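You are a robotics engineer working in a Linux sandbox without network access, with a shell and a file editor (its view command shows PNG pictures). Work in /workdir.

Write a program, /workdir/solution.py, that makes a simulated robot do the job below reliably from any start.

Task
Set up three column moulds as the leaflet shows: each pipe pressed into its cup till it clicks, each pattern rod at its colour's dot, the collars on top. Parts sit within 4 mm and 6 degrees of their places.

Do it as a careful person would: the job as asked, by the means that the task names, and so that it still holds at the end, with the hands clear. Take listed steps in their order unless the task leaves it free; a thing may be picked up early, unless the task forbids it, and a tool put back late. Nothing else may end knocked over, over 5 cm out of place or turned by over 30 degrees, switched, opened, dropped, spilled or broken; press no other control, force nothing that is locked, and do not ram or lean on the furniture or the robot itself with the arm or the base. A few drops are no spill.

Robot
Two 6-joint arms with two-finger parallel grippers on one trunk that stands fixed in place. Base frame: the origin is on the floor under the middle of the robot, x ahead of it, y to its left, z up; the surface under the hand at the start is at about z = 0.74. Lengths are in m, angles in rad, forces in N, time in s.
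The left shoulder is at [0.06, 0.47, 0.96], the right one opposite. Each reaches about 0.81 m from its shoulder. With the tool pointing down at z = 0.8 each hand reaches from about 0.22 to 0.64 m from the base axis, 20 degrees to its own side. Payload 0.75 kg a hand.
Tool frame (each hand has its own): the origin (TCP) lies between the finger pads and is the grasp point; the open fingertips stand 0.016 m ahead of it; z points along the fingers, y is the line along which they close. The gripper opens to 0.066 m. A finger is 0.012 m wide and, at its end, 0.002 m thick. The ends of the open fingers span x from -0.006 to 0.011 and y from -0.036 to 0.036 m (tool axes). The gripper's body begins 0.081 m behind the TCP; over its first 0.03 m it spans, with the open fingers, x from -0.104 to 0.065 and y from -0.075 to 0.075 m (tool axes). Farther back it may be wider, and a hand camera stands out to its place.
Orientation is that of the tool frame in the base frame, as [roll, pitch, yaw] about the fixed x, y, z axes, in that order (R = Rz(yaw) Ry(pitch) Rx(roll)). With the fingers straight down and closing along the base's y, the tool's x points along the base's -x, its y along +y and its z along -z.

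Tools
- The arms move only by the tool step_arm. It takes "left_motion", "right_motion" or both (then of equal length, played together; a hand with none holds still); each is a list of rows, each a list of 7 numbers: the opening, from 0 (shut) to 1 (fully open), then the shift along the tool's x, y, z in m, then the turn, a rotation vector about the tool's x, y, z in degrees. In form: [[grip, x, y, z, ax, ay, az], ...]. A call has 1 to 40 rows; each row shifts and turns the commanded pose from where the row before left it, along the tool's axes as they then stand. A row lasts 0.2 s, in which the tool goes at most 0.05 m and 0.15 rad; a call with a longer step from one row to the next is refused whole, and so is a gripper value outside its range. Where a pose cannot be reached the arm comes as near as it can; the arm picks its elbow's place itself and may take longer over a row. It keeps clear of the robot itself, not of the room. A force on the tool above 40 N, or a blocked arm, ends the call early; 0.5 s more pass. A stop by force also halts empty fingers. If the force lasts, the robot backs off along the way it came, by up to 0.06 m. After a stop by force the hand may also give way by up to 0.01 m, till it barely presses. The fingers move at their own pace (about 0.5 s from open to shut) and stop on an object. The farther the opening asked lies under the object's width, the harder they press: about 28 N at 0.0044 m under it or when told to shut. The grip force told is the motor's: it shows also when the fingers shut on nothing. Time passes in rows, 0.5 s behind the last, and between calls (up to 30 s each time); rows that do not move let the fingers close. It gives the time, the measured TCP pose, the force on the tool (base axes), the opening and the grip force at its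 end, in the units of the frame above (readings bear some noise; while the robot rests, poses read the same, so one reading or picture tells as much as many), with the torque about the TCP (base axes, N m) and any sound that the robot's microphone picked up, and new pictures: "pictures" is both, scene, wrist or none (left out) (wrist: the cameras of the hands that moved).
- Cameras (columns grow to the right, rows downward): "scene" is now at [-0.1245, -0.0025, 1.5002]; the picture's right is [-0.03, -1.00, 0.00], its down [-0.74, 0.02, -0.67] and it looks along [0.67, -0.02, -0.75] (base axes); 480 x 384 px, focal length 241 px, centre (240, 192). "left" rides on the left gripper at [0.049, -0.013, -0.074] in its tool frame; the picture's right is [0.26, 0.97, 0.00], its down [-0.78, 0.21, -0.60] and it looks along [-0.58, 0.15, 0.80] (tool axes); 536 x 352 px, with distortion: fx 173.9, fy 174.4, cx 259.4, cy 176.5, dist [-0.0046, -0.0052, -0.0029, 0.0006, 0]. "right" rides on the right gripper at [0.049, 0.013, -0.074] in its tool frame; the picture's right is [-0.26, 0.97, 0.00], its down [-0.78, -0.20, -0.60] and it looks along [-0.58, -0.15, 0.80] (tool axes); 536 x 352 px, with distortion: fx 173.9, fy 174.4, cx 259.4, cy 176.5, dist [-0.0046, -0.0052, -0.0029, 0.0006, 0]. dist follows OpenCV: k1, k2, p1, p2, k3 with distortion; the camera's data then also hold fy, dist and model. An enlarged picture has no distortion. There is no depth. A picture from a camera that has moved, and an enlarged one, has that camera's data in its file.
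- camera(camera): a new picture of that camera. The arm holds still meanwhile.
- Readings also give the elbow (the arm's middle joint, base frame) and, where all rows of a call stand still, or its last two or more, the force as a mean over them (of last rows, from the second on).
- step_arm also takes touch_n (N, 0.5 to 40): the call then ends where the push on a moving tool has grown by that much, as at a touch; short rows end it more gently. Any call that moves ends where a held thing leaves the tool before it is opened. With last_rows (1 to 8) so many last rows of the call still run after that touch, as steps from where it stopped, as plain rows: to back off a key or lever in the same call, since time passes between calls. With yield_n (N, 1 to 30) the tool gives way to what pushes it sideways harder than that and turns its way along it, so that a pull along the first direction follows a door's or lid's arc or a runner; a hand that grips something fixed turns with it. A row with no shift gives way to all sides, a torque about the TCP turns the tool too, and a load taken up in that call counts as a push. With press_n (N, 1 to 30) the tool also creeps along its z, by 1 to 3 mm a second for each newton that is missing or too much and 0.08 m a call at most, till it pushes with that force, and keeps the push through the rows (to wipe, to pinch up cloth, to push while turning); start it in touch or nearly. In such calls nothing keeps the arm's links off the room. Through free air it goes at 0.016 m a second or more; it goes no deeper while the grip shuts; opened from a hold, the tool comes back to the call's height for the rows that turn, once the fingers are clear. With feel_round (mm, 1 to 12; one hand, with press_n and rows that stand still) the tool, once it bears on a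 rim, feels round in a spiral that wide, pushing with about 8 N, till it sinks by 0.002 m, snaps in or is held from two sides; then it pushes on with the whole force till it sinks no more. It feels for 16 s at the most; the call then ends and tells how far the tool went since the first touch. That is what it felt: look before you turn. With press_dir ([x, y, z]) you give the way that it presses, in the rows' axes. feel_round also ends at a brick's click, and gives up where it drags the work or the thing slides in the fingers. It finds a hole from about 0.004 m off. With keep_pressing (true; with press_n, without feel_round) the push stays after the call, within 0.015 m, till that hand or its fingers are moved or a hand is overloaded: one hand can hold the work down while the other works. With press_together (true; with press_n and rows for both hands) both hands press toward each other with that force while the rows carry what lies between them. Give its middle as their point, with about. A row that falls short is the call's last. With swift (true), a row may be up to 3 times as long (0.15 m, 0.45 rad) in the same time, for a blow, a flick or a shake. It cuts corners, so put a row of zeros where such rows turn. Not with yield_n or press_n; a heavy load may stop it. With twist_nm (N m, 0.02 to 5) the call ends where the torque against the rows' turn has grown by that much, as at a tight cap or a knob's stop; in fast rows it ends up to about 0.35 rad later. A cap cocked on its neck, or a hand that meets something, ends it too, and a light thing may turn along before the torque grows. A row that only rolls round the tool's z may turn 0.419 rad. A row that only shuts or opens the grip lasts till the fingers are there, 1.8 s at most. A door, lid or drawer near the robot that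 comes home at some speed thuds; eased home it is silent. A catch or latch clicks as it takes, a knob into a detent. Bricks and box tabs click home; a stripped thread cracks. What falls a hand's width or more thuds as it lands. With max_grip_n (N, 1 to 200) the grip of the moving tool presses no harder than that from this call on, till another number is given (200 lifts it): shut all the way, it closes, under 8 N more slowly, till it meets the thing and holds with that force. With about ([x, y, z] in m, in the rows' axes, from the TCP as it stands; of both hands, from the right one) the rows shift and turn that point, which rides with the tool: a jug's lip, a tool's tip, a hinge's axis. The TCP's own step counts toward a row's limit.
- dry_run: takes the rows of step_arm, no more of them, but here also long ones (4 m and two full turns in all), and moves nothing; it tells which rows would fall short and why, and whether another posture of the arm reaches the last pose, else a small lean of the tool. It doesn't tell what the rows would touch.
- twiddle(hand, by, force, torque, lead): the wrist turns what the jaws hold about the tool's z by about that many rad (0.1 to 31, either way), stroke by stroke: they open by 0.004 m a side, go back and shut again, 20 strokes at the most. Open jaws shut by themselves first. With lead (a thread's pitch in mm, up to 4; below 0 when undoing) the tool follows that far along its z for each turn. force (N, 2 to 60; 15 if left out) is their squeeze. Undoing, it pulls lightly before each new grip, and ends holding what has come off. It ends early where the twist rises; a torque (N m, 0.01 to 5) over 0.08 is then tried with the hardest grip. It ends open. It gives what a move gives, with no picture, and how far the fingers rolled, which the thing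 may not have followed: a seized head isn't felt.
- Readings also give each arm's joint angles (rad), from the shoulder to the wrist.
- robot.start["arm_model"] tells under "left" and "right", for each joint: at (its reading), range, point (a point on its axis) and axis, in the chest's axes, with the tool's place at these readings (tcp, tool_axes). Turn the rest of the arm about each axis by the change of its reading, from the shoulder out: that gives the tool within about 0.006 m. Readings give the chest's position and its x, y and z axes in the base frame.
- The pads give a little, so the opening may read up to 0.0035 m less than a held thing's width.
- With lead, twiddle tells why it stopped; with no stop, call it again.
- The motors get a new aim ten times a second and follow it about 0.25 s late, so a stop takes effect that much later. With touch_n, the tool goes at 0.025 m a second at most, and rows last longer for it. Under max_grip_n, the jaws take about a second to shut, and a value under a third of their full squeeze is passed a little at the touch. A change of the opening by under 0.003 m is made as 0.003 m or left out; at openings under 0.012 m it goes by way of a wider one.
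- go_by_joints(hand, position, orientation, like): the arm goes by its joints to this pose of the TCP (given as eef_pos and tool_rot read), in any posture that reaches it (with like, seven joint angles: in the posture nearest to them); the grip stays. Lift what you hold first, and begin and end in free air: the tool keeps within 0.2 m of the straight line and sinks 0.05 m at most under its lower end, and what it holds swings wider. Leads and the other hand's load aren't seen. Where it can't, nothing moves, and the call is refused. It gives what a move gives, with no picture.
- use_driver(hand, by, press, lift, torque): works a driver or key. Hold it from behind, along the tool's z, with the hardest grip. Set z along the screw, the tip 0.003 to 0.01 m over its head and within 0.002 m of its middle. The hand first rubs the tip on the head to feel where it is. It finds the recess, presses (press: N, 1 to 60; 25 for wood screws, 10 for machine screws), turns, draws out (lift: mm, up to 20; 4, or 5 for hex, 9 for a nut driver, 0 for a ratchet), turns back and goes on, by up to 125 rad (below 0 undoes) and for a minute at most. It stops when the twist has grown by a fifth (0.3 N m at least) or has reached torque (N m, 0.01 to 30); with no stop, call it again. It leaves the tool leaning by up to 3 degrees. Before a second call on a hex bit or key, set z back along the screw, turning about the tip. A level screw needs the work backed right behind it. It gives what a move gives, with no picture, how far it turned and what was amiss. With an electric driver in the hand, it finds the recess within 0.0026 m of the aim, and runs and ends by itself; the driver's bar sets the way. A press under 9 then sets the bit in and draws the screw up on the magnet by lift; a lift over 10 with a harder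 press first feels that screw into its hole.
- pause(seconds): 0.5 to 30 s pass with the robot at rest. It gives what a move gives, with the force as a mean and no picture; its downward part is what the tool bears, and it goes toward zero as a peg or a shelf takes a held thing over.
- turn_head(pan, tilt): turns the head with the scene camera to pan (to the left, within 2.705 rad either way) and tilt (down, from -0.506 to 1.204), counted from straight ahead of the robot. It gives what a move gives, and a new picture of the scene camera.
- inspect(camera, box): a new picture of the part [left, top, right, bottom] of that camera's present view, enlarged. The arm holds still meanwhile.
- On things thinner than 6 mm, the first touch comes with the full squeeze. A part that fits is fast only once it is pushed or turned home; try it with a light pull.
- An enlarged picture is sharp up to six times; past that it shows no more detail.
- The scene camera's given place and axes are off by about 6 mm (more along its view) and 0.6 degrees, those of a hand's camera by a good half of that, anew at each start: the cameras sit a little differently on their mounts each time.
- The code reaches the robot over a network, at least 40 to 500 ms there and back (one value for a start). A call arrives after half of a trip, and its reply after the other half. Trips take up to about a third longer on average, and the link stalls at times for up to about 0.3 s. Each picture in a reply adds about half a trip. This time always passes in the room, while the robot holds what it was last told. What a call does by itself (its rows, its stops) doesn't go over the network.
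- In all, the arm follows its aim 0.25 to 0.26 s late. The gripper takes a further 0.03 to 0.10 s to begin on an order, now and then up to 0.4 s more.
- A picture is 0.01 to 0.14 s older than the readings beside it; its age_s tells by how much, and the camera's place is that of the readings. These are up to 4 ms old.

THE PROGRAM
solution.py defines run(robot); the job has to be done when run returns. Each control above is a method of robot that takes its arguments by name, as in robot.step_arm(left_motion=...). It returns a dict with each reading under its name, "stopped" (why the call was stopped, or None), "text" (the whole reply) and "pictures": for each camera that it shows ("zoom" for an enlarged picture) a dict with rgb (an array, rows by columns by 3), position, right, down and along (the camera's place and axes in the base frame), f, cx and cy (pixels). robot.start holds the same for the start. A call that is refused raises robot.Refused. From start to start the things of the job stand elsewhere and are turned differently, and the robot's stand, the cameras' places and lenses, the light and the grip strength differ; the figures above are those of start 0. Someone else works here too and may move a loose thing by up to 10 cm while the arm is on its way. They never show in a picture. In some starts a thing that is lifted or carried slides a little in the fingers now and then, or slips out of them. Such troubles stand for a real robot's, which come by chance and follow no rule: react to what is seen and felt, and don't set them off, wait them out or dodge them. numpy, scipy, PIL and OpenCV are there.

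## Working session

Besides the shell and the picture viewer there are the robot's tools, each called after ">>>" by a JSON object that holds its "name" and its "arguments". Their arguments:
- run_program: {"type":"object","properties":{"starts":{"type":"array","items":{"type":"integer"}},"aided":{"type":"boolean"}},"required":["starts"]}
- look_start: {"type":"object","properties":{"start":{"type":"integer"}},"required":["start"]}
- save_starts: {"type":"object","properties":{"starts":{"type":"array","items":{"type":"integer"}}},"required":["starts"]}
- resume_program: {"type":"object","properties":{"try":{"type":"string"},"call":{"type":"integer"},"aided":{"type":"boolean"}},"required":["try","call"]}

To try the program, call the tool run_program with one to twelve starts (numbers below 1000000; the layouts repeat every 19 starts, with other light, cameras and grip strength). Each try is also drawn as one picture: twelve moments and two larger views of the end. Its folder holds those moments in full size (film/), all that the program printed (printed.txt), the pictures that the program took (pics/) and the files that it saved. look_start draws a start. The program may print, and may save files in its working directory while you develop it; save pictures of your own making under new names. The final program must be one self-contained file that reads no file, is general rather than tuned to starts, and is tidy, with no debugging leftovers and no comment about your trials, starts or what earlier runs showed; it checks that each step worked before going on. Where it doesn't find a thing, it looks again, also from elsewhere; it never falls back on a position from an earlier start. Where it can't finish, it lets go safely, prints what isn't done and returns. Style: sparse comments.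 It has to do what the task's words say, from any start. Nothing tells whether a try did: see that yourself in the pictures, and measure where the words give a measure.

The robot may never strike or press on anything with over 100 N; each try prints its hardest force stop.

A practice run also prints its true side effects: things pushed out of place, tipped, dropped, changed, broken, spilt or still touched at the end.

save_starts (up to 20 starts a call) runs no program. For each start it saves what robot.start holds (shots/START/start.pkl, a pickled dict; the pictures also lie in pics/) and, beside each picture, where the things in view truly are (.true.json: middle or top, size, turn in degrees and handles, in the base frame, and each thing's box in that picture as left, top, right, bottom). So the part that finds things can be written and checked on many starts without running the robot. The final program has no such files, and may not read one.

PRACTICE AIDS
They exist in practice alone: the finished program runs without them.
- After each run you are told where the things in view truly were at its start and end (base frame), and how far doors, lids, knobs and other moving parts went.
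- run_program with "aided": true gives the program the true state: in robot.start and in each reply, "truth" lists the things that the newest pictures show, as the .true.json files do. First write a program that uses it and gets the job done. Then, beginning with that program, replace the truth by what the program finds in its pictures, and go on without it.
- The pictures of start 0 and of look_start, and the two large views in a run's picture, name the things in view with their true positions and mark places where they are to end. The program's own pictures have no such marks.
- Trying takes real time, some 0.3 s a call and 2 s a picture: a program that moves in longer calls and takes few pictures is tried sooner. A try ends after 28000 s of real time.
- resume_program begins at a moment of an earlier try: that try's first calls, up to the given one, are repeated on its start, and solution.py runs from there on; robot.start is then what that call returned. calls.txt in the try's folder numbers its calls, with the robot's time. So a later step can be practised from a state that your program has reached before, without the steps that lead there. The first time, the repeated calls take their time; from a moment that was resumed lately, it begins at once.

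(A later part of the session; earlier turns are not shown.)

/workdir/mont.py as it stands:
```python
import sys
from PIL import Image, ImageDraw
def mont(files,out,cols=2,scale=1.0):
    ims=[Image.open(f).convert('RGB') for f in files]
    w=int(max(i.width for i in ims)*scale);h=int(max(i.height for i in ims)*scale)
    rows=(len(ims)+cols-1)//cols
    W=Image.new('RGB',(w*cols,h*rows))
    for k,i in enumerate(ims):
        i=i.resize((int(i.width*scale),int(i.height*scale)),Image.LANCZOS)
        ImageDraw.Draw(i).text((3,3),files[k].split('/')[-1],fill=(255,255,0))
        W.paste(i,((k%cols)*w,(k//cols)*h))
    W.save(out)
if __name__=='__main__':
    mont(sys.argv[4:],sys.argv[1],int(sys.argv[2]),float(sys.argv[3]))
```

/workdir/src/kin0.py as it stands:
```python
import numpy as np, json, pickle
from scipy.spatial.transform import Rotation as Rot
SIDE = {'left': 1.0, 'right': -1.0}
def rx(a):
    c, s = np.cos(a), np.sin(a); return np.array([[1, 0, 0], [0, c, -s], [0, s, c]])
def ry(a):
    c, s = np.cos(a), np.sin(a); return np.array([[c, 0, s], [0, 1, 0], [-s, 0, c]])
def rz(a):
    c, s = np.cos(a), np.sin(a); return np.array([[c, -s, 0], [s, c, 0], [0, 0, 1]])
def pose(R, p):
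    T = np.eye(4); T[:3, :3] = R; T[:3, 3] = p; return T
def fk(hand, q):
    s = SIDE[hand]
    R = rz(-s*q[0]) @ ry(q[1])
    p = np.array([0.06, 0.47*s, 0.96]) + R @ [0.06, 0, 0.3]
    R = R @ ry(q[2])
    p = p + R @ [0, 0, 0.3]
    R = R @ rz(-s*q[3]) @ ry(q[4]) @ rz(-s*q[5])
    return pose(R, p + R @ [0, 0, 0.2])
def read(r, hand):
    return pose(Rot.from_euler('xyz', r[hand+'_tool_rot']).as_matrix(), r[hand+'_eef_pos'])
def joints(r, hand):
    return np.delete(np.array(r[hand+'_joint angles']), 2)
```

```bash
cd /workdir; D=$(ls -d runs/*_start0 | tail -1); ls $D; cat $D/printed.txt | head -80
```

```text
calls.txt
film
film.png
log.pkl
pics
printed.txt
solution.py
go [-2.2 -0.1 -5.5] [-0.56  0.84 -0.36] [0.0, -0.6, -0.1] 3.3
zero [-2.2 -0.1 -5.8] [-0.57  0.83 -0.24] [-0.1, 0.0, 0.7] 4.1
zero [-2.2 -0.1 -5.9] [-0.57  0.83 -0.24] [-1.0, -0.6, 0.8] 4.9
zero [-2.2 -0.2 -6. ] [-0.57  0.83 -0.24] [-0.4, -0.1, 1.0] 5.7
(0.001, 0, 0) [-1.9  0.  -6.3] [-0.49  0.75 -0.24] [0.0, 0.9, 1.0] 6.5
(0.001, 0, 0) [-2.8 -0.9 -9.3] [-0.67  0.97 -0.24] [0.9, 0.9, -0.1] 7.3
(0.001, 0, 0) [ -3.5  -1.5 -10.7] [-0.82  1.15 -0.24] [2.0, 1.3, 0.8] 8.1
(0.001, 0, 0) [ -3.9  -1.7 -11.6] [-0.86  1.19 -0.24] [2.0, 0.9, 0.5] 8.8
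(0.001, 0, 0) [ -4.7  -2.5 -13.4] [-1.    1.37 -0.25] [1.6, 1.7, 0.3] 9.6
(0.001, 0, 0) [ -5.6  -3.2 -16.1] [-1.15  1.55 -0.25] [3.2, 3.2, -0.4] 10.4
(-0.001, 0, 0) [ -5.7  -3.2 -16.1] [-1.15  1.55 -0.25] [1.0, 1.9, -0.7] 11.2
(-0.001, 0, 0) [ -5.9  -3.4 -16.1] [-1.18  1.59 -0.25] [0.2, 1.3, -1.1] 11.9
(-0.001, 0, 0) [ -6.1  -3.8 -16. ] [-1.29  1.72 -0.25] [-2.8, -1.7, -1.0] 12.7
(-0.001, 0, 0) [ -6.   -3.8 -15.8] [-1.29  1.72 -0.25] [-1.7, -1.1, -1.2] 13.5
(-0.001, 0, 0) [ -4.8  -2.6 -13. ] [-1.07  1.46 -0.25] [-2.6, -1.8, 0.4] 14.2
(-0.001, 0, 0) [ -4.5  -2.4 -12.1] [-1.    1.37 -0.25] [-2.5, -2.3, -0.4] 15.1
(0, 0.001, 0) [ -4.2  -2.6 -11.4] [-1.    1.37 -0.25] [-3.7, -3.5, -1.2] 15.8
(0, 0.001, 0) [ -4.1  -2.5 -11.3] [-1.    1.37 -0.25] [-2.2, -1.0, -0.9] 16.6
(0, 0.001, 0) [ -4.2  -1.9 -10.5] [-1.    1.37 -0.25] [-1.4, -1.3, -0.9] 17.4
(0, 0.001, 0) [ -4.1  -1.8 -10.3] [-0.93  1.28 -0.25] [-2.6, -2.5, -1.5] 18.1
(0, 0.001, 0) [-3.8 -1.8 -9.5] [-0.93  1.28 -0.25] [-2.9, -2.6, -0.2] 18.9
(0, 0.001, 0) [-4.4 -0.8 -8.8] [-0.93  1.28 -0.19] [-2.5, -3.3, -1.1] 19.7
(0, -0.001, 0) [-4.6 -0.4 -8.7] [-0.93  1.28 -0.19] [-2.2, -3.4, -0.5] 20.4
(0, -0.001, 0) [-4.4 -0.2 -8.7] [-0.89  1.23 -0.19] [-1.6, -2.8, -0.5] 21.2
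(0, -0.001, 0) [-4.3 -0.1 -8.7] [-0.78  1.18 -0.18] [-1.4, -1.8, -0.3] 22.1
(0, -0.001, 0) [-4.3  0.  -8.7] [-0.78  1.18 -0.18] [-1.8, -0.8, 0.7] 22.9
(0, -0.001, 0) [-4.2  0.  -8.7] [-0.78  1.18 -0.18] [-1.6, -2.5, -0.4] 23.6
(0, -0.001, 0) [-4.1  0.  -8.7] [-0.78  1.18 -0.06] [-1.4, -0.4, -0.3] 24.4
(0, 0, 0.001) [-3.5  0.5 -8.9] [-0.7   1.09 -0.06] [-1.4, 0.1, 0.2] 25.2
(0, 0, 0.001) [-3.2  0.6 -8.9] [-0.68  0.97 -0.07] [-1.2, -0.3, 0.3] 25.9
(0, 0, 0.001) [-2.6  0.7 -9.3] [-0.64  0.92 -0.07] [-0.2, -0.4, -0.3] 26.7
(0, 0, 0.001) [-2.7  0.8 -9.8] [-0.64  0.92 -0.07] [-2.3, -0.7, 0.0] 27.5
(0, 0, 0.001) [ -2.2   1.2 -10.6] [-0.64  0.92 -0.07] [-1.5, -0.2, -0.2] 28.3
(0, 0, 0.001) [ -1.8   1.5 -11.5] [-0.64  0.92 -0.07] [-0.8, 0.1, 1.4] 29.1
(0, 0, -0.001) [ -1.8   1.5 -11.6] [-0.64  0.92 -0.07] [0.2, 0.3, 0.3] 29.8
(0, 0, -0.001) [ -1.9   1.3 -11.7] [-0.64  0.92 -0.07] [0.0, 0.5, 0.2] 30.6
(0, 0, -0.001) [ -2.6   0.4 -11.9] [-0.82  1.14 -0.07] [-1.2, -1.4, -0.1] 31.4
(0, 0, -0.001) [ -2.8   0.2 -12. ] [-0.89  1.23 -0.07] [-0.7, -0.9, 0.1] 32.1
(0, 0, -0.001) [ -3.5  -0.1 -12.1] [-1.    1.37 -0.07] [-1.2, -1.4, -0.8] 32.9
(0, 0, -0.001) [ -3.8  -0.5 -12.1] [-1.11  1.5  -0.07] [-1.4, -2.6, -0.7] 33.7
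right 0 [-4.  -1.  -9.8] [-0.89  1.12 -0.09] [-3.7, -3.3, -0.8] 35.5
right 1 [-3.4 -1.  -9.3] [-1.    1.09  0.55] [-2.2, -1.7, -0.1] 37.6
right 2 [-3.  -0.9 -9.3] [-0.9   1.08 -0.16] [-2.0, -1.8, -0.8] 40.2
right 3 [-3.2 -0.4 -9.6] [-0.76  1.21 -0.16] [-1.8, -2.2, -0.8] 43.1
right 4 [ -1.9  -0.9 -16.2] [-1.47  1.47  0.36] [3.3, 2.4, -0.9] 46.5
right 5 [ -3.1  -5.4 -12. ] [-1.25  1.12 -0.1 ] [-2.6, -3.0, -0.7] 48.6
right 6 [ 0.  -3.6 -7.6] [-0.94  0.92 -0.13] [1.3, 0.6, 0.7] 50.7
right 7 [-0.2 -3.9 -7. ] [-0.94  0.92 -0.13] [0.3, 0.9, 0.8] 52.4
right 8 [ -7.2  -4.5 -17.4] [-1.4   1.73  0.21] [-1.4, -1.9, 0.1] 54.6
right 9 [ -4.   -5.5 -10.5] [-0.91  1.32  0.13] [-1.7, -1.6, 0.5] 56.7
right 10 [ -2.   -3.1 -28.4] [-2.17  2.17 -0.3 ] [1.0, 1.6, -0.5] 58.8
right 11 [ -0.3  -0.6 -14.1] [-1.54  0.9  -0.44] [1.9, 2.8, 0.6] 60.8
right 12 [-1.3  1.4 -6.9] [-0.91  1.03  0.21] [1.5, 1.7, 0.5] 62.9
right 13 [-2.2  0.7 -4.6] [-0.64  1.16  0.39] [2.1, 0.3, -0.4] 65.0
right 14 [ 0.5 -1.6 -0.3] [ 0.08  0.04 -0.55] [0.5, -1.3, 0.1] 66.9
right 15 [-4.6 -0.4 -8.9] [-0.83  1.57  0.68] [-0.4, 0.1, -1.7] 69.4
right 16 [-1.1 -3.9 -9.5] [-0.78  0.92 -0.14] [-2.4, -2.4, -1.1] 72.2
left 0 [-2.5  2.3 -8.4] [ 0.89  0.97 -0.14] [-2.7, 2.9, -0.4] 76.7
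left 1 [-2.5  2.1 -8.5] [ 0.96  1.03 -0.45] [-2.0, 2.2, -0.5] 78.7
left 2 [-1.4  1.5 -8.7] [0.88 0.87 0.56] [-0.4, 0.1, 0.9] 82.6
left 3 [ -2.3   4.4 -11. ] [ 1.12  0.99 -0.29] [-2.5, 1.7, -0.1] 85.9
left 4 [ -5.5   3.5 -13.4] [ 1.53  1.45 -0.31] [-2.2, 3.4, 0.7] 88.0
left 5 [ -4.    2.1 -13.9] [ 0.92  1.03 -0.06] [2.3, -1.9, 0.6] 90.2
left 6 [-2.8  0.9 -5.6] [ 0.5   0.49 -0.06] [-0.8, -0.4, 1.6] 91.8
left 7 [ -2.6   3.6 -13.7] [ 1.66  1.12 -0.07] [1.3, -1.6, -0.7] 94.0
left 8 [ -2.    2.2 -16.9] [ 1.72  1.69 -0.03] [-0.5, 0.8, -0.6] 96.1
```

```bash
cd /workdir; D=runs/004_start0; ls $D/pics/*.png | tr '\n' ' '; python3 mont.py m.png 2 1.5 $(ls $D/pics/*zoom.png)
```

```text
runs/004_start0/pics/000_left.png runs/004_start0/pics/000_right.png runs/004_start0/pics/000_scene.png runs/004_start0/pics/049_right.png runs/004_start0/pics/051_right.png runs/004_start0/pics/054_right.png runs/004_start0/pics/056_right.png runs/004_start0/pics/057_zoom.png runs/004_start0/pics/060_right.png runs/004_start0/pics/061_zoom.png runs/004_start0/pics/063_right.png runs/004_start0/pics/065_right.png runs/004_start0/pics/068_right.png runs/004_start0/pics/069_zoom.png runs/004_start0/pics/071_right.png runs/004_start0/pics/072_zoom.png runs/004_start0/pics/074_right.png runs/004_start0/pics/077_right.png runs/004_start0/pics/079_right.png runs/004_start0/pics/082_right.png runs/004_start0/pics/083_zoom.png runs/004_start0/pics/085_right.png runs/004_start0/pics/087_right.png runs/004_start0/pics/088_zoom.png runs/004_start0/pics/091_right.png runs/004_start0/pics/093_right.png runs/004_start0/pics/097_left.png runs/004_start0/pics/099_left.png runs/004_start0/pics/102_left.png runs/004_start0/pics/104_left.png runs/004_start0/pics/107_left.png runs/004_start0/pics/109_left.png runs/004_start0/pics/111_left.png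 runs/004_start0/pics/112_zoom.png runs/004_start0/pics/115_left.png runs/004_start0/pics/116_zoom.png runs/004_start0/pics/118_left.png 
```

View /workdir/m.png

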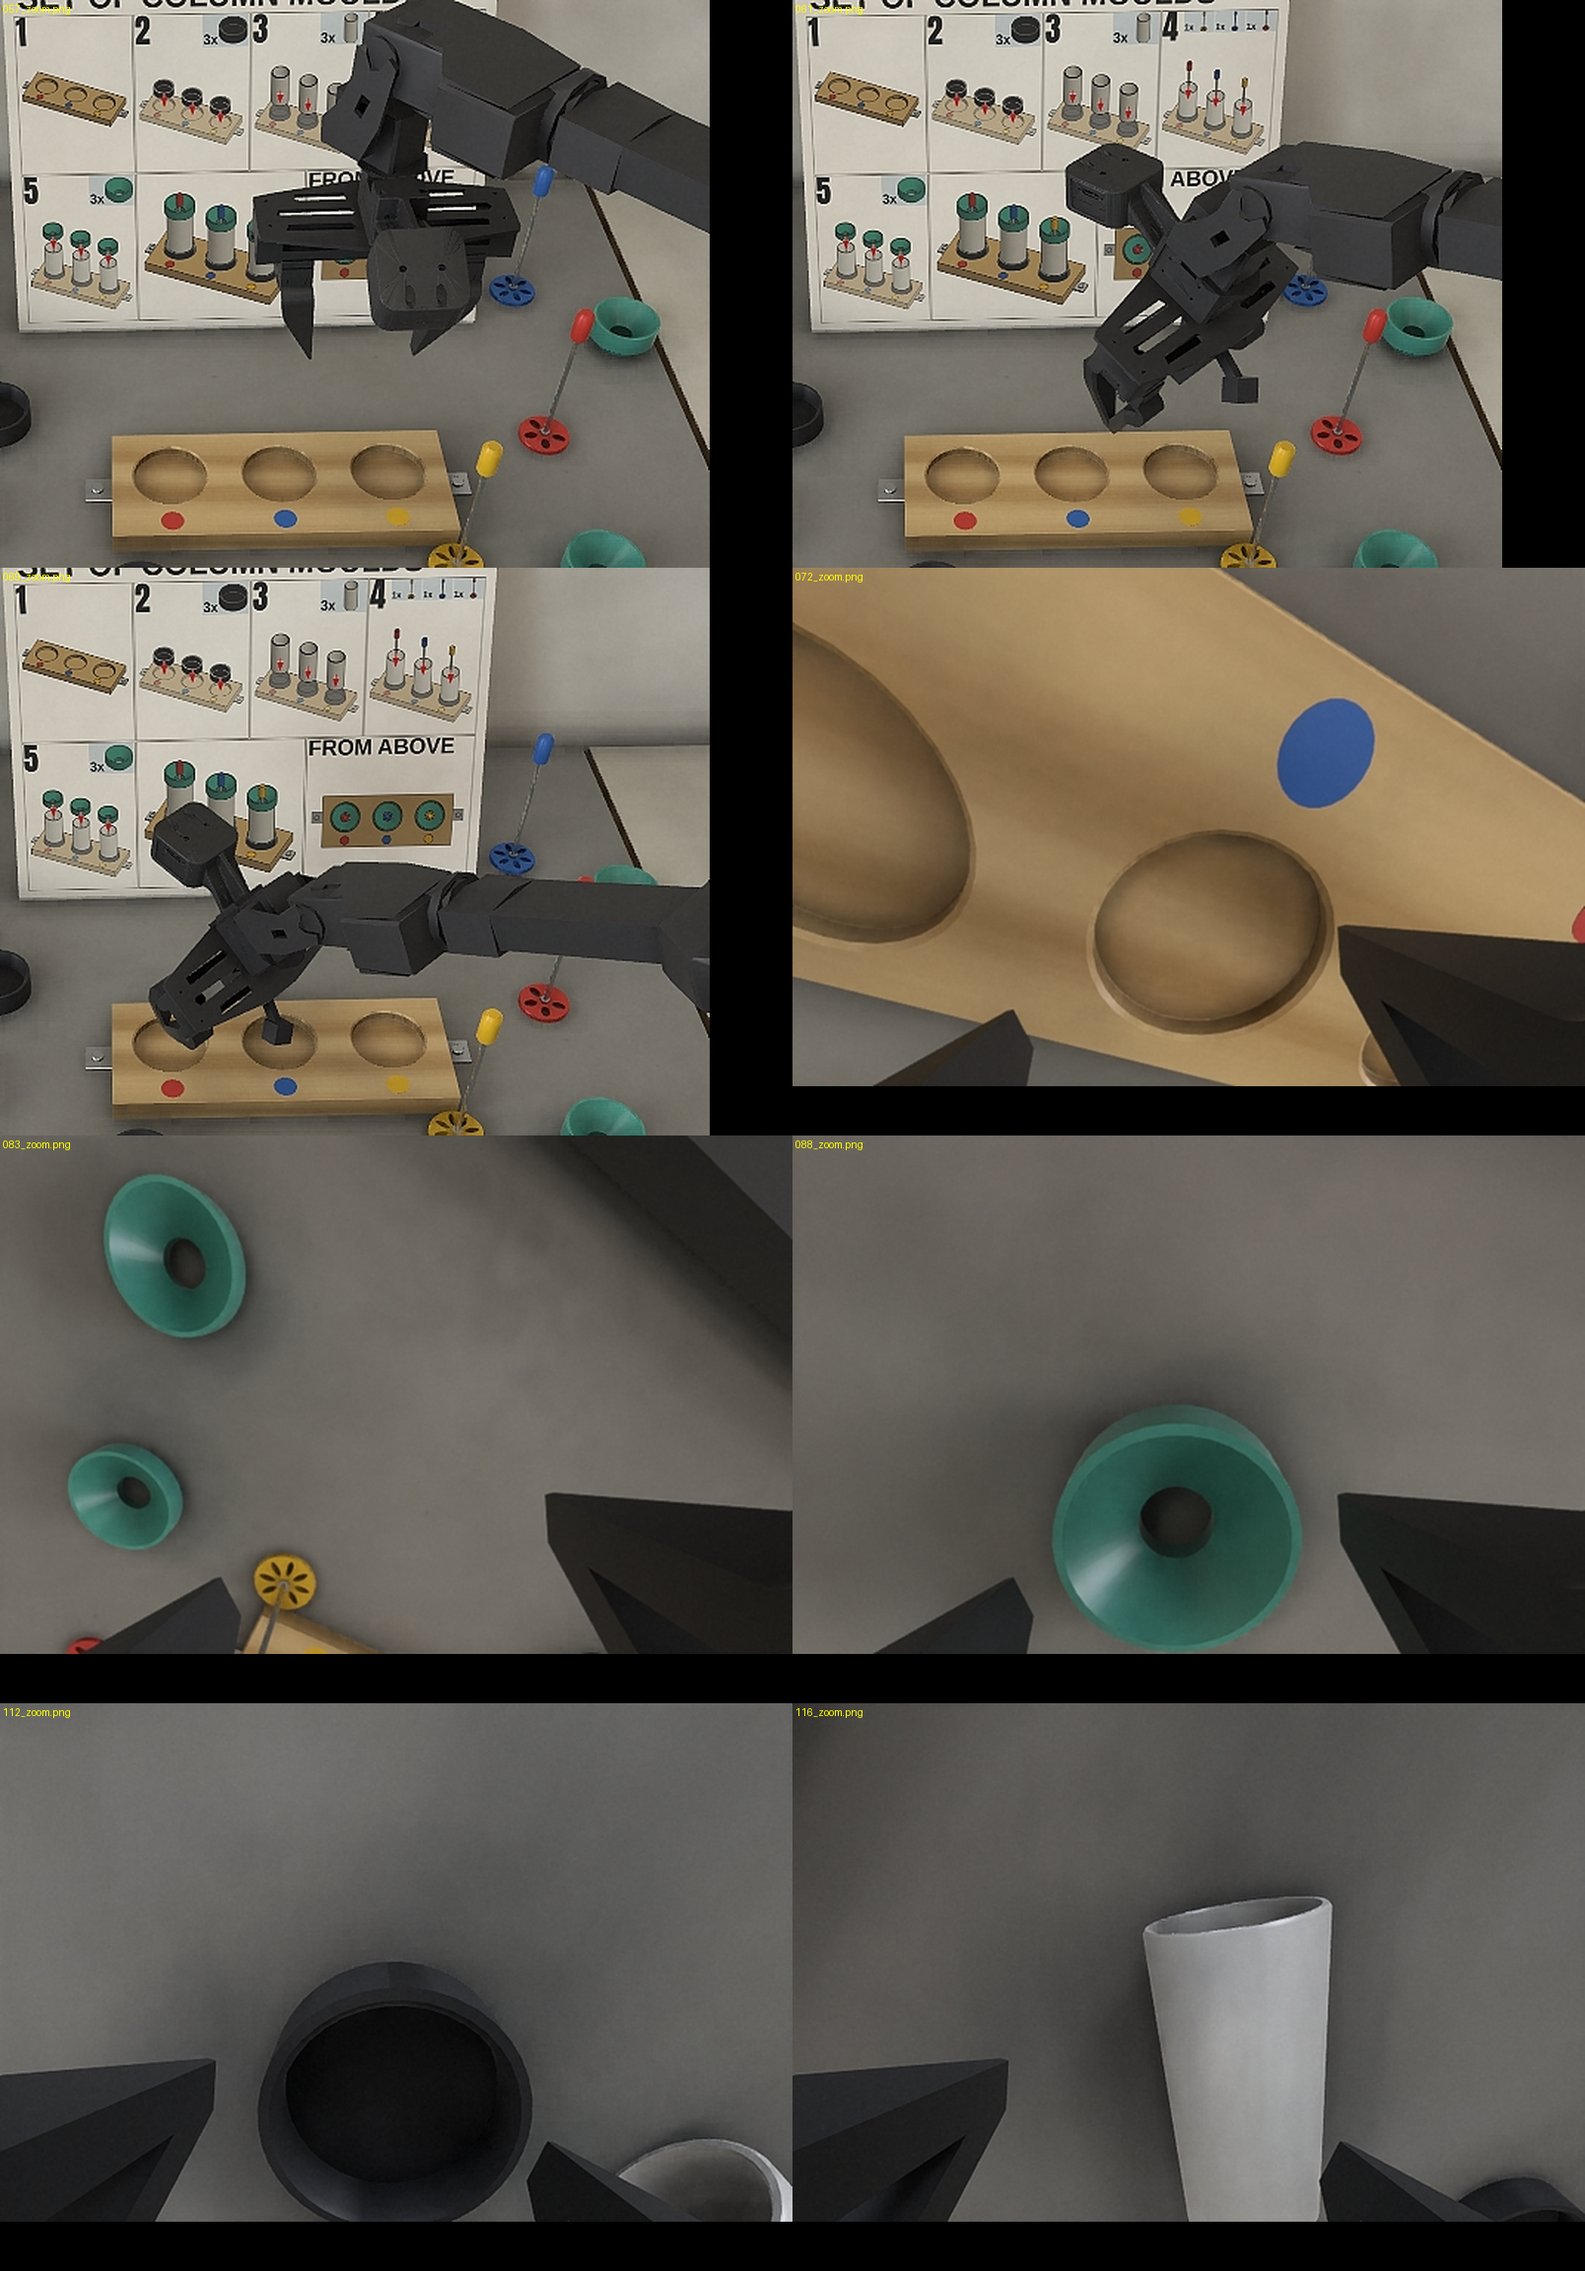

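```bash
cd /workdir; D=runs/004_start0/pics; python3 mont.py m.png 3 1 $D/049_right.png $D/056_right.png $D/060_right.png $D/063_right.png $D/065_right.png $D/068_right.png $D/071_right.png $D/104_left.png $D/107_left.png; python3 -c "
from PIL import Image, ImageOps
import numpy as np
a=np.array(Image.open('$D/112_zoom.png'))[160:352,150:400].astype(float)
a=(np.clip(a/110,0,1)**0.7*255).astype('u1')
Image.fromarray(a).resize((1000,768),Image.BICUBIC).save('m2.png')"
```

```text
(no output)
```

View /workdir/m.png

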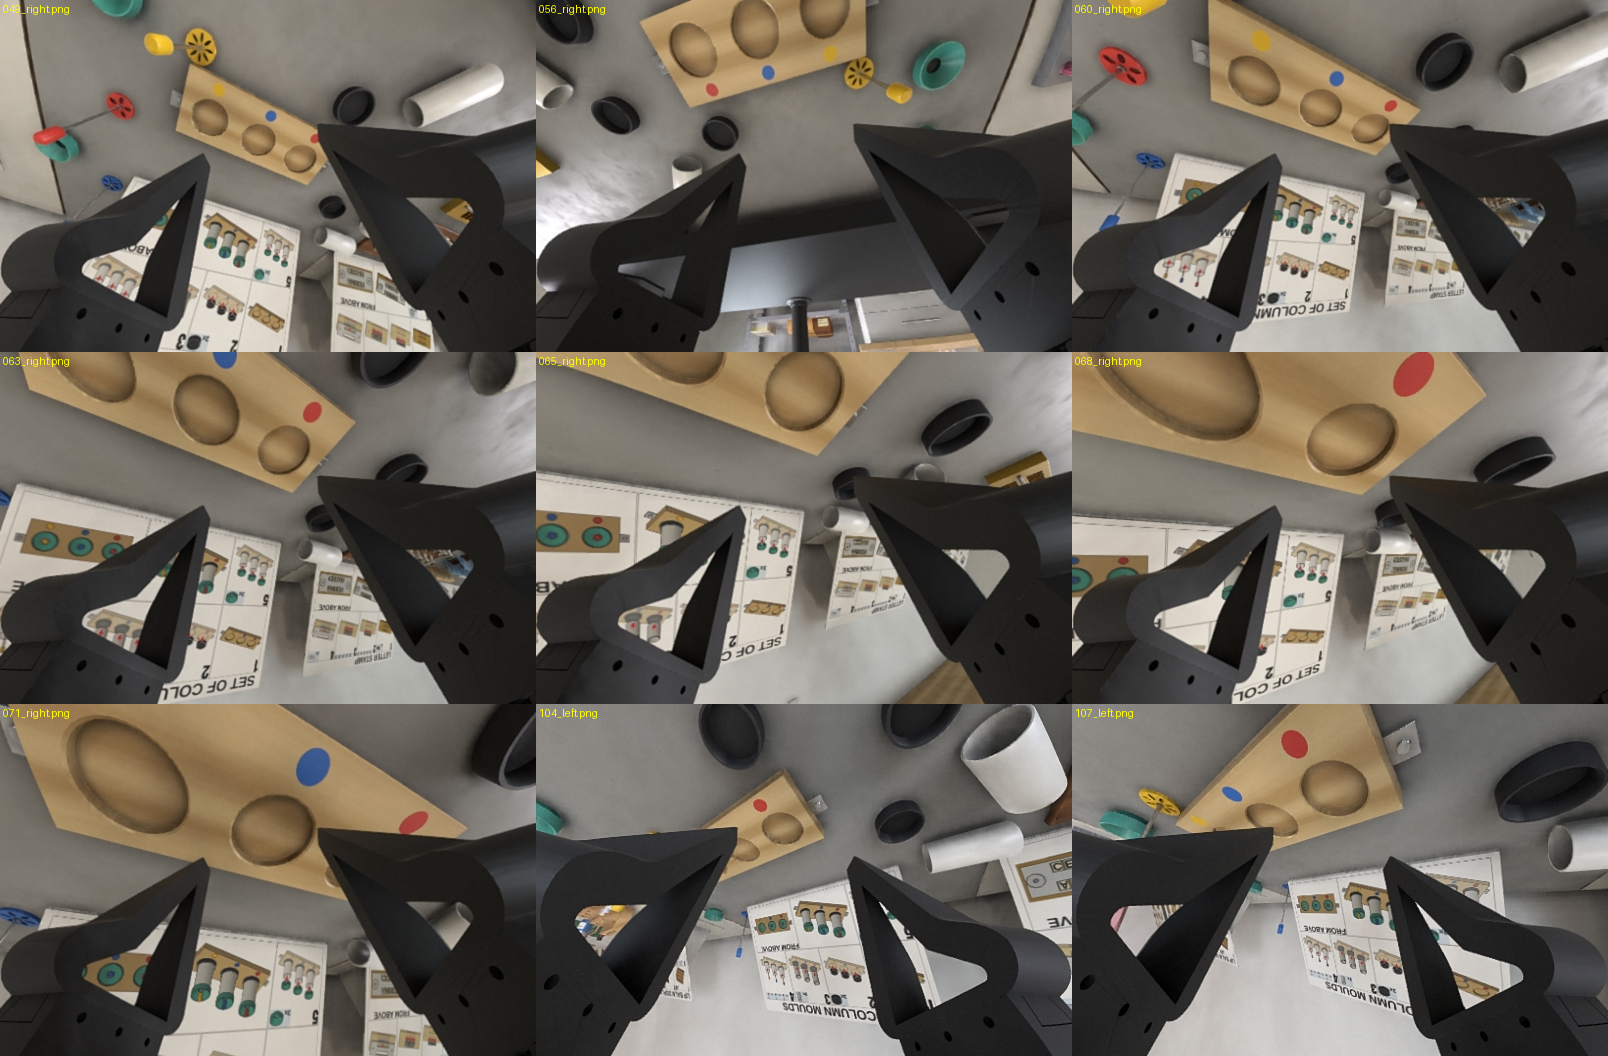

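View /workdir/m2.png

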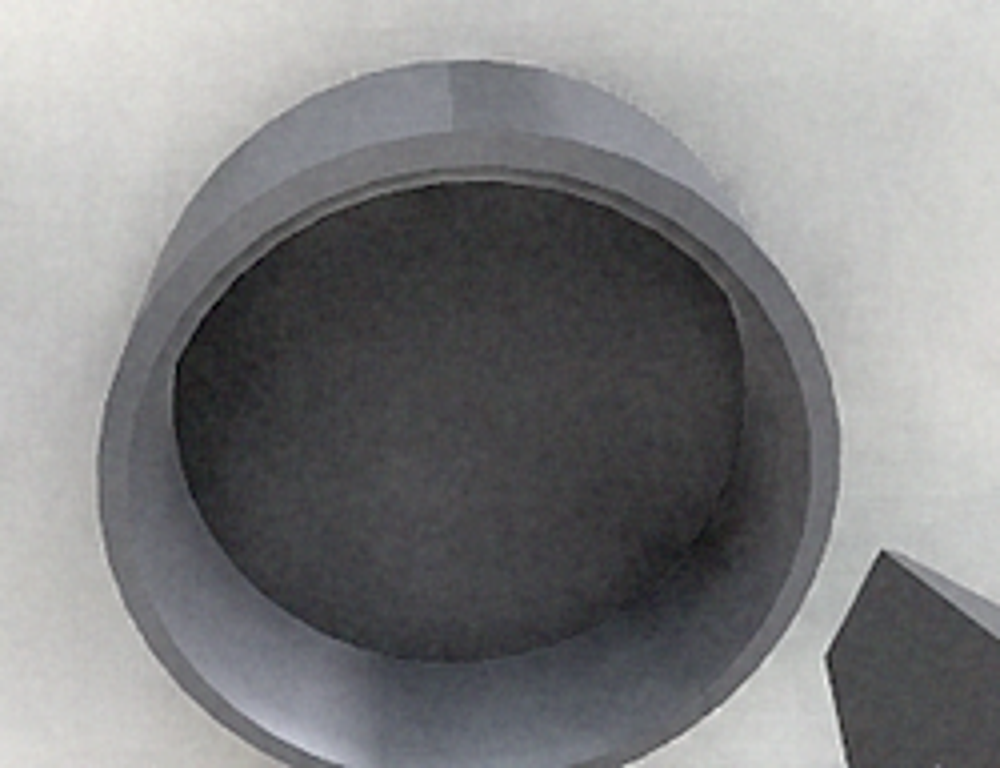

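```bash
cd /workdir; cat >> src/kin0.py <<'E'
LO = np.array([-3.054, -1.815, 0.25, -3.054, -1.832, -3.054])
HI = np.array([3.054, 1.2217, 3.106, 3.054, 2.199, 3.054])
UP = np.hypot(0.06, 0.3); KINK = np.arctan2(0.06, 0.3)
def wrap(a):
    return (a + np.pi) % (2*np.pi) - np.pi
def ik(hand, T, near=None):
    s = SIDE[hand]
    w = T[:3, 3] - 0.2*T[:3, 2] - [0.06, 0.47*s, 0.96]
    az, r = np.arctan2(w[1], w[0]), np.hypot(w[0], w[1])
    d = np.hypot(r, w[2])
    c = (d*d - UP*UP - 0.09)/(2*UP*0.3)
    if abs(c) > 1: return None
    bend = np.arccos(c)
    q1 = np.arctan2(r, w[2]) - np.arctan2(0.3*np.sin(bend), UP + 0.3*c) - KINK
    q2 = bend + KINK
    M = (rz(az) @ ry(q1 + q2)).T @ T[:3, :3]
    b = np.arccos(np.clip(M[2, 2], -1, 1))
    a, g = np.arctan2(M[1, 2], M[0, 2]), np.arctan2(M[2, 1], -M[2, 0])
    sols = [np.array([-s*az, q1, q2, wrap(-s*a), b, wrap(-s*g)]), np.array([-s*az, q1, q2, wrap(-s*(a+np.pi)), -b, wrap(-s*(g+np.pi))])]
    if near is None: return sols[0]
    return min(sols, key=lambda q: np.abs(q-near).sum())
def tool(hand, p, tilt, roll=0.0, yaw=0.0):
    s = SIDE[hand]
    az = np.arctan2(p[1]-0.47*s, p[0]-0.06) + np.radians(yaw)
    return pose(rz(az) @ ry(np.pi-np.radians(tilt)) @ rz(np.radians(roll)), p)
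def row(A, B, grip):
    D = np.linalg.inv(A) @ B
    return [grip, *D[:3,3].tolist(), *np.degrees(Rot.from_matrix(D[:3,:3]).as_rotvec()).tolist()]
def goto(robot, hand, T):
    return robot.go_by_joints(hand=hand, position=T[:3,3].tolist(), orientation=Rot.from_matrix(T[:3,:3]).as_euler('xyz').tolist())
E
cat > src/exp2.py <<'E'
def run(robot):
    rng=np.random.default_rng(1)
    L=[]
    for pi,(p,t,ya) in enumerate([((0.45,0.28,1.0),10,0),((0.28,0.3,0.98),0,30),((0.55,0.12,1.0),30,-20)]):
        q0={};T={}
        for h in SIDE:
            T[h]=tool(h,[p[0],p[1]*SIDE[h],p[2]],t,0,ya); q0[h]=ik(h,T[h]); r=goto(robot,h,T[h])
        L.append((pi,{h:q0[h] for h in SIDE},r))
        seq=[np.full(6,-0.006*k) for k in list(range(1,10))+list(range(8,-10,-1))+list(range(-8,1))] if pi!=1 else []
        d=np.zeros(6)
        for k in range(22):
            d=0.6*d+rng.normal(0,0.02,6); seq.append(d)
        for d in seq:
            kw={}
            for h in SIDE:
                B=fk(h,q0[h]+d); M=fk(h,(ik(h,T[h],q0[h])+q0[h]+d)/2); kw[h+'_motion']=[row(T[h],M,1),row(M,B,1)]; T[h]=B
            r=robot.step_arm(**kw)
            L.append((pi,{h:q0[h]+d for h in SIDE},r))
    print(r['text'])
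    pickle.dump(L,open('log.pkl','wb'))
E
cat src/kin0.py src/exp2.py > solution.py
```

```text
(no output)
```

>>> {"name": "run_program", "arguments": {"starts": [1,2]}}

```text
start 1: the program ran to its end; ended at 165 s after 144 calls; force stops 0; side effects: none; picture: runs/005_start1/film.png
truly, at the start (base frame, m): end cup middle [0.323, 0.077, 0.751], turned -49.0 degrees; red pattern rod middle [0.619, -0.062, 0.81], turned -68.0 degrees; pouring collar middle [0.332, -0.283, 0.754], turned -129.0 degrees; end cup middle [0.483, 0.207, 0.751], turned -110.0 degrees; blue pattern rod middle [0.601, -0.198, 0.81], turned -39.0 degrees; pouring collar middle [0.572, -0.291, 0.754], turned -72.0 degrees; end cup middle [0.599, 0.161, 0.751], turned 177.0 degrees; yellow pattern rod middle [0.399, -0.187, 0.81], turned -58.0 degrees; pouring collar middle [0.741, -0.283, 0.754], turned -8.0 degrees; mould pipe middle [0.297, 0.253, 0.765], turned -156.0 degrees; mould pipe middle [0.446, 0.325, 0.765], turned -23.0 degrees; mould pipe middle [0.619, 0.328, 0.765], turned 80.0 degrees; letter t middle [0.562, 0.424, 0.759], turned -90.0 degrees; letter r middle [0.562, 0.466, 0.759], turned -90.0 degrees; letter e middle [0.606, 0.424, 0.759], turned -90.0 degrees; brass letter holder middle [0.453, 0.55, 0.76], turned -90.0 degrees
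truly, at the end (base frame, m): end cup middle [0.323, 0.077, 0.751], turned -49.0 degrees; red pattern rod middle [0.619, -0.062, 0.81], turned -68.0 degrees; pouring collar middle [0.332, -0.283, 0.754], turned -129.0 degrees; end cup middle [0.483, 0.207, 0.751], turned -110.0 degrees; blue pattern rod middle [0.601, -0.198, 0.81], turned -39.0 degrees; pouring collar middle [0.572, -0.291, 0.754], turned -72.0 degrees; end cup middle [0.599, 0.161, 0.751], turned 177.0 degrees; yellow pattern rod middle [0.399, -0.187, 0.81], turned -58.0 degrees; pouring collar middle [0.741, -0.283, 0.754], turned -8.0 degrees; mould pipe middle [0.297, 0.253, 0.765], turned -156.0 degrees; mould pipe middle [0.446, 0.325, 0.765], turned -23.0 degrees; mould pipe middle [0.619, 0.328, 0.765], turned 80.0 degrees; column leaflet middle [0.817, 0.037, 0.873], turned -89.0 degrees; letter t middle [0.562, 0.424, 0.759], turned -90.0 degrees; letter e middle [0.606, 0.424, 0.759], turned -90.0 degrees; mint lip balm middle [0.464, -0.454, 0.776], turned 10.0 degrees
time_s: 164.7
left_eef_pos: [0.5486, 0.1215, 0.9788]
left_tool_rot: [-3.119, 0.485, 2.161]
left_contact_force: [-0.7, 0.3, 0.9]
left_wrist_torque: [0.01, 0.06, 0.02]
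left_opening: 0.0661
left_gripper_force: 0.0
left_joint angles: [0.548, 0.592, 0.0, 1.045, 0.246, 1.08, -0.508]
left_elbow: [0.245, 0.3569, 1.1759]
right_eef_pos: [0.5489, -0.1221, 0.9797]
right_tool_rot: [-3.124, 0.473, -2.85]
right_contact_force: [-1.6, -1.4, 0.5]
right_wrist_torque: [0.02, 0.02, -0.04]
right_opening: 0.0661
right_gripper_force: 0.0
right_joint angles: [0.682, 0.592, 0.0, 1.04, -0.216, 1.086, 0.454]
right_elbow: [0.228, -0.3331, 1.1759]
left joints allow a turn about the tool's z of: [2.443, -3.491]
right joints allow a turn about the tool's z of: [2.618, -3.491]
chest position: [0.0002, -0.0003, 0.96]
chest axes: [[1.0, 0.0, 0.0], [0.0, 1.0, 0.0], [0.0, 0.0, 1.0]]
head pan, tilt: [-0.002, 0.995]

start 2: the program ran to its end; ended at 156 s after 144 calls; force stops 0; side effects: none; picture: runs/005_start2/film.png
truly, at the start (base frame, m): end cup middle [0.394, 0.005, 0.751], turned 88.0 degrees; red pattern rod middle [0.395, -0.215, 0.81], turned 166.0 degrees; pouring collar middle [0.415, -0.41, 0.754], turned -118.0 degrees; end cup middle [0.452, 0.086, 0.751], turned -97.0 degrees; blue pattern rod middle [0.564, -0.276, 0.81], turned -98.0 degrees; pouring collar middle [0.55, -0.414, 0.754], turned 125.0 degrees; end cup middle [0.608, 0.051, 0.751], turned -117.0 degrees; yellow pattern rod middle [0.299, -0.225, 0.81], turned -180.0 degrees; pouring collar middle [0.727, -0.374, 0.754], turned 139.0 degrees; mould pipe middle [0.322, 0.17, 0.765], turned -10.0 degrees; mould pipe middle [0.43, 0.21, 0.765], turned -109.0 degrees; mould pipe middle [0.637, 0.203, 0.765], turned 132.0 degrees; column leaflet middle [0.775, -0.088, 0.873], turned -90.0 degrees; letter t middle [0.562, 0.324, 0.759], turned -90.0 degrees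; letter r middle [0.562, 0.366, 0.759], turned -90.0 degrees; letter e middle [0.606, 0.324, 0.759], turned -90.0 degrees
truly, at the end (base frame, m): end cup middle [0.394, 0.005, 0.751], turned 88.0 degrees; red pattern rod middle [0.395, -0.215, 0.81], turned 166.0 degrees; pouring collar middle [0.415, -0.41, 0.754], turned -118.0 degrees; end cup middle [0.452, 0.086, 0.751], turned -97.0 degrees; blue pattern rod middle [0.564, -0.276, 0.81], turned -98.0 degrees; pouring collar middle [0.55, -0.414, 0.754], turned 125.0 degrees; end cup middle [0.608, 0.051, 0.751], turned -117.0 degrees; yellow pattern rod middle [0.299, -0.225, 0.81], turned -180.0 degrees; pouring collar middle [0.727, -0.374, 0.754], turned 139.0 degrees; mould pipe middle [0.322, 0.17, 0.765], turned -10.0 degrees; mould pipe middle [0.43, 0.21, 0.765], turned -109.0 degrees; mould pipe middle [0.637, 0.203, 0.765], turned 132.0 degrees; column leaflet middle [0.775, -0.088, 0.873], turned -90.0 degrees; letter t middle [0.562, 0.324, 0.759], turned -90.0 degrees; letter e middle [0.606, 0.324, 0.759], turned -90.0 degrees; steel thumb nut middle [0.664, 0.334, 0.754], turned 90.0 degrees
time_s: 156.0
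left_eef_pos: [0.5486, 0.121, 0.9795]
left_tool_rot: [-3.124, 0.487, 2.154]
left_contact_force: [-0.3, 0.5, -0.2]
left_wrist_torque: [-0.01, -0.01, 0.02]
left_opening: 0.0659
left_gripper_force: 0.1
left_joint angles: [0.548, 0.592, 0.0, 1.045, 0.246, 1.077, -0.515]
left_elbow: [0.2451, 0.3571, 1.176]
right_eef_pos: [0.5489, -0.1214, 0.9776]
right_tool_rot: [-3.128, 0.473, -2.847]
right_contact_force: [-0.1, 0.5, -0.2]
right_wrist_torque: [0.05, -0.01, -0.03]
right_opening: 0.0659
right_gripper_force: 0.0
right_joint angles: [0.681, 0.593, 0.0, 1.045, -0.211, 1.077, 0.449]
right_elbow: [0.229, -0.333, 1.1762]
left joints allow a turn about the tool's z of: [2.443, -3.491]
right joints allow a turn about the tool's z of: [2.618, -3.491]
chest position: [-0.0001, 0.0, 0.96]
chest axes: [[1.0, 0.0, 0.0], [0.0, 1.0, 0.0], [0.0, 0.0, 1.0]]
head pan, tilt: [-0.155, 0.993]
```

```bash
cd /workdir; ls runs; python3 -c "import matplotlib; print(matplotlib.__version__)"; which gcc g++ cc; python3 -c "import numba"; python3 -c "import mujoco"
```

```text
002_start1
003_start0
004_start0
005_start1
005_start2Traceback (most recent call last):
  File "<string>", line 1, in <module>
    import matplotlib; print(matplotlib.__version__)
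    ^^^^^^^^^^^^^^^^^
ModuleNotFoundError: No module named 'matplotlib'
which: no gcc in (/usr/local/sbin:/usr/local/bin:/usr/sbin:/usr/bin:/sbin:/bin)
which: no g++ in (/usr/local/sbin:/usr/local/bin:/usr/sbin:/usr/bin:/sbin:/bin)
which: no cc in (/usr/local/sbin:/usr/local/bin:/usr/sbin:/usr/bin:/sbin:/bin)
Traceback (most recent call last):
  File "<string>", line 1, in <module>
    import numba
ModuleNotFoundError: No module named 'numba'
```

```bash
cd /workdir; cat > plot.py <<'E'
import numpy as np, cv2
COL=[(200,0,0),(0,140,0),(0,0,220),(180,0,180),(0,160,160),(0,0,0),(120,120,0)]
def panel(series,title='',w=400,h=260,line=True):
    im=np.full((h,w,3),255,'u1')
    xs=np.concatenate([np.asarray(s[0],float) for s in series]); ys=np.concatenate([np.asarray(s[1],float) for s in series])
    x0,x1,y0,y1=xs.min(),xs.max()+1e-9,ys.min(),ys.max()+1e-9
    f=lambda x,y:(int(45+(x-x0)/(x1-x0)*(w-55)),int(h-20-(y-y0)/(y1-y0)*(h-40)))
    if y0<0<y1: cv2.line(im,f(x0,0),f(x1,0),(200,200,200))
    if x0<0<x1: cv2.line(im,f(0,y0),f(0,y1),(200,200,200))
    for k,(x,y) in enumerate(series):
        P=[f(a,b) for a,b in zip(x,y)]
        for i,p in enumerate(P):
            cv2.circle(im,p,2,COL[k%7],-1)
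            if line and i: cv2.line(im,P[i-1],p,COL[k%7],1,cv2.LINE_AA)
    for t,p in ((f'{y1:.3g}',(0,25)),(f'{y0:.3g}',(0,h-20)),(f'{x0:.3g}',(40,h-4)),(f'{x1:.3g}',(w-50,h-4)),(title,(60,12))):
        cv2.putText(im,t,p,0,0.4,(0,0,0),1,cv2.LINE_AA)
    return im
def grid(ps,cols,out='m.png'):
    while len(ps)%cols: ps.append(np.full_like(ps[0],255))
    cv2.imwrite(out,np.vstack([np.hstack(ps[i:i+cols]) for i in range(0,len(ps),cols)]))
E
cat > t.py <<'E'
import sys; sys.path.insert(0,'src')
from kin0 import *
from plot import *
np.set_printoptions(precision=4,suppress=True,linewidth=150)
Ls=[pickle.load(open(f'runs/005_start{s}/log.pkl','rb')) for s in (1,2)]
ps=[]
for pi in (0,2):
  for j in range(6):
    S=[]
    for L in Ls:
        for h in SIDE:
            rows=[x for x in L if x[0]==pi][:37]
            qc=np.array([x[1][h] for x in rows]); qm=np.array([joints(x[2],h) for x in rows])
            S.append(((qc[:,j]-qc[0,j])*1000,(qm-qc)[:,j]*1000))
    ps.append(panel(S,f'pose {pi} joint {j} q-qc vs qc mrad'))
grid(ps,3)
E
python3 t.py
```

```text
(no output)
```

View /workdir/m.png

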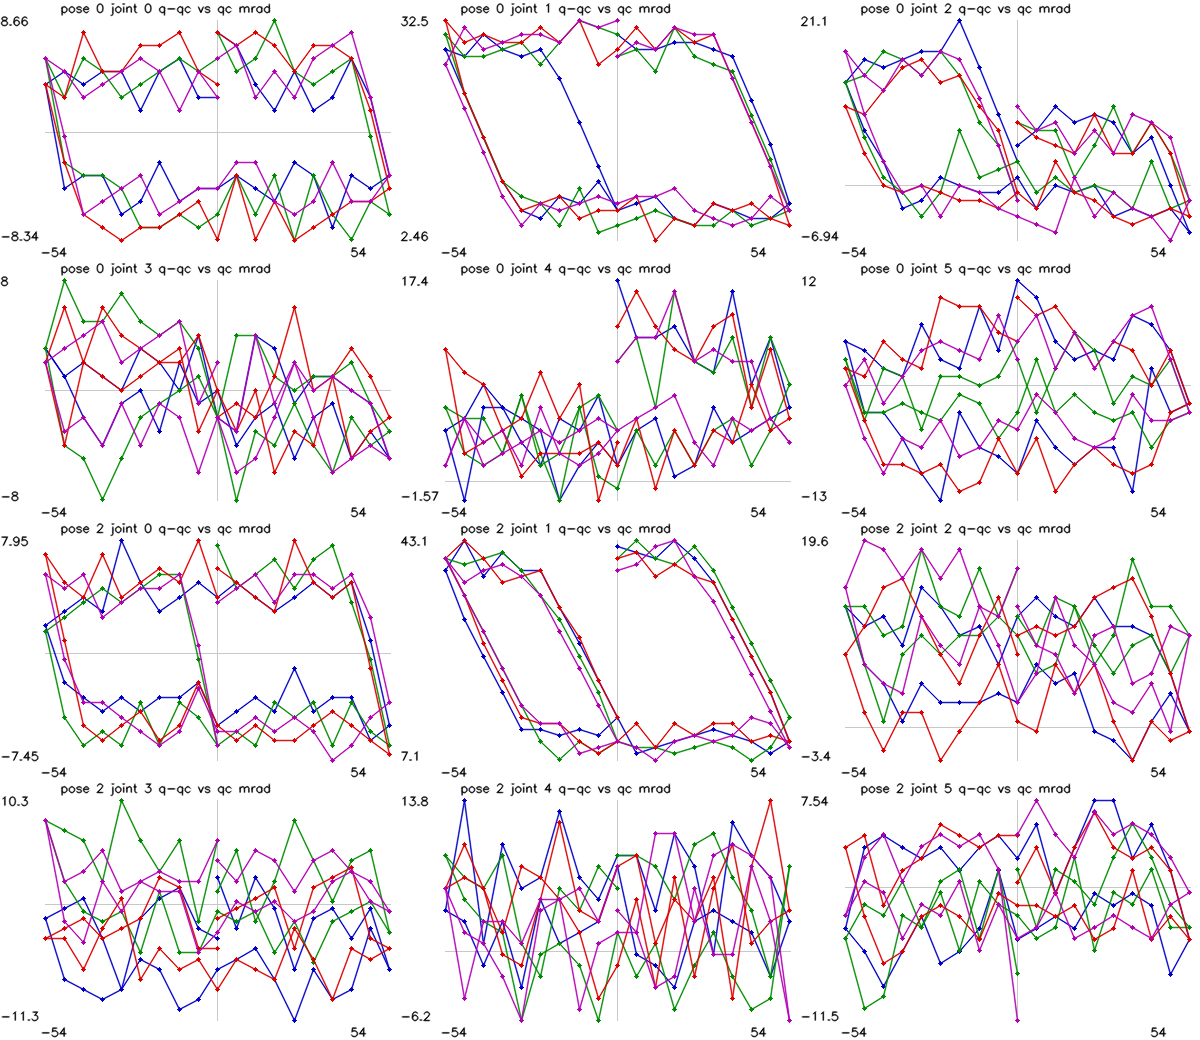

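```bash
cd /workdir; cat >> src/kin0.py <<'E'
def frames(hand, q):
    s = SIDE[hand]
    o = np.array([0.06, 0.47*s, 0.96])
    R0 = rz(-s*q[0]); R1 = R0 @ ry(q[1]); e = o + R1 @ [0.06, 0, 0.3]
    R2 = R1 @ ry(q[2]); w = e + 0.3*R2[:, 2]
    R3 = R2 @ rz(-s*q[3]); R4 = R3 @ ry(q[4]); R5 = R4 @ rz(-s*q[5])
    pts = np.array([o, o, e, w, w, w]); ax = np.array([[0, 0, -s], R0[:, 1], R0[:, 1], -s*R2[:, 2], R3[:, 1], -s*R4[:, 2]])
    return pts, ax, pose(R5, w + 0.2*R5[:, 2])
def jac(hand, q):
    pts, ax, T = frames(hand, q)
    return np.vstack([np.cross(ax, T[:3, 3]-pts).T, ax.T])
def gravity(hand, q):
    pts, ax, T = frames(hand, q)
    o, e, w = pts[1], pts[2], pts[3]
    C = [(0.55*e+0.45*o, 0.8, 2), (0.55*w+0.45*e, 0.75, 3), (w+0.09*T[:3,2]-0.012*T[:3,0], 0.75, 6)]
    tau = np.zeros(6)
    for c, m, n in C:
        tau[:n] += np.einsum('ij,ij->i', np.cross(c-pts[:n], [0, 0, -9.81*m]), ax[:n])
    return tau
E
cat > t.py <<'E'
import sys; sys.path.insert(0,'src')
from kin0 import *
from plot import *
np.set_printoptions(precision=2,suppress=True,linewidth=150)
Ls=[pickle.load(open(f'runs/005_start{s}/log.pkl','rb')) for s in (1,2)]
ps=[]
D=[]
for L in Ls:
    for h in SIDE:
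        prev=None
        for pi,qc,r in L:
            qm=ik(h,read(r,h),qc[h]); qj=joints(r,h)
            tau=jac(h,qm).T@np.r_[r[h+'_contact_force'],r[h+'_wrist_torque']]
            if prev is not None and prev[0]==pi: D.append((pi,qc[h],qj,tau,gravity(h,qm),qj-prev[1],qc[h]-prev[2],qm))
            prev=(pi,qj,qc[h])
pi,qc,qm,tau,g,dq,dc,qi=[np.array(a) for a in zip(*D)]
print('ik vs joints',(qi-qm).mean(0)*1e3,(qi-qm).std(0)*1e3)
print((qm[:12]/ (2*np.pi/4096)))
for j in range(6):
    ps.append(panel([((qm-qc)[pi==k,j]*1e3,tau[pi==k,j]) for k in range(3)],f'tau vs q-qc j{j}',line=False))
for j in range(6):
    ps.append(panel([(dq[pi==k,j]*1e3,(qm-qc)[pi==k,j]*1e3) for k in range(3)],f'q-qc vs dq j{j}',line=False))
    m=np.abs(dq[:,j])>0.0025
    A=np.c_[g[m,j],np.sign(dq[m,j]),np.sign(dq[m,j])*np.abs(g[m,j])] if j in(1,2,4) else np.c_[np.sign(dq[m,j]),g[m,j]]
    y=(qm-qc)[m,j]*1e3
    c=np.linalg.lstsq(A,y,rcond=None)[0]; print(j,c,(y-A@c).std(),[g[pi==k,j].mean().round(2) for k in range(3)])
grid(ps,3)
E
python3 t.py
```

```text
ik vs joints [-0.02 -2.2   2.11  0.06 -0.61  0.74] [0.74 0.85 1.33 1.03 1.25 1.11]
[[ 293.35  100.39 1041.08   -1.3   797.27   -1.3 ]
 [ 291.4   100.39 1041.08   -7.82  792.06   -1.96]
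 [ 286.84  100.39 1041.08  -10.43  786.19  -10.43]
 [ 280.97   99.09 1034.56  -13.69  786.19  -13.69]
 [ 279.01   94.53 1030.65  -19.56  782.93  -14.99]
 [ 275.1    91.27 1026.09  -22.82  779.67  -22.82]
 [ 270.54   88.66 1021.53  -26.08  777.06  -26.08]
 [ 267.28   82.79 1018.27  -30.64  771.2   -28.68]
 [ 262.72   79.53 1012.4   -33.25  766.63  -31.94]
 [ 261.41   79.53 1012.4   -30.64  766.63  -33.25]
 [ 265.97   79.53 1013.7   -28.68  775.76  -29.34]
 [ 269.89   79.53 1013.7   -26.08  779.67  -27.38]]
0 [-4.7  0. ] 1.94876197462384 [np.float64(0.0), np.float64(0.0), np.float64(0.0)]
1 [ 3.25 -1.93 -1.57] 3.226076522005102 [np.float64(5.58), np.float64(3.17), np.float64(7.85)]
2 [  1.8  -35.36   8.34] 4.963464528314526 [np.float64(3.55), np.float64(3.38), np.float64(3.77)]
3 [-2.17 13.83] 2.637566362684739 [np.float64(-0.0), np.float64(-0.01), np.float64(-0.0)]
4 [16.17 -1.98  3.54] 5.140531341149343 [np.float64(0.19), np.float64(0.09), np.float64(0.34)]
5 [-3.89 66.84] 3.551399798284195 [np.float64(-0.0), np.float64(0.0), np.float64(0.0)]
```

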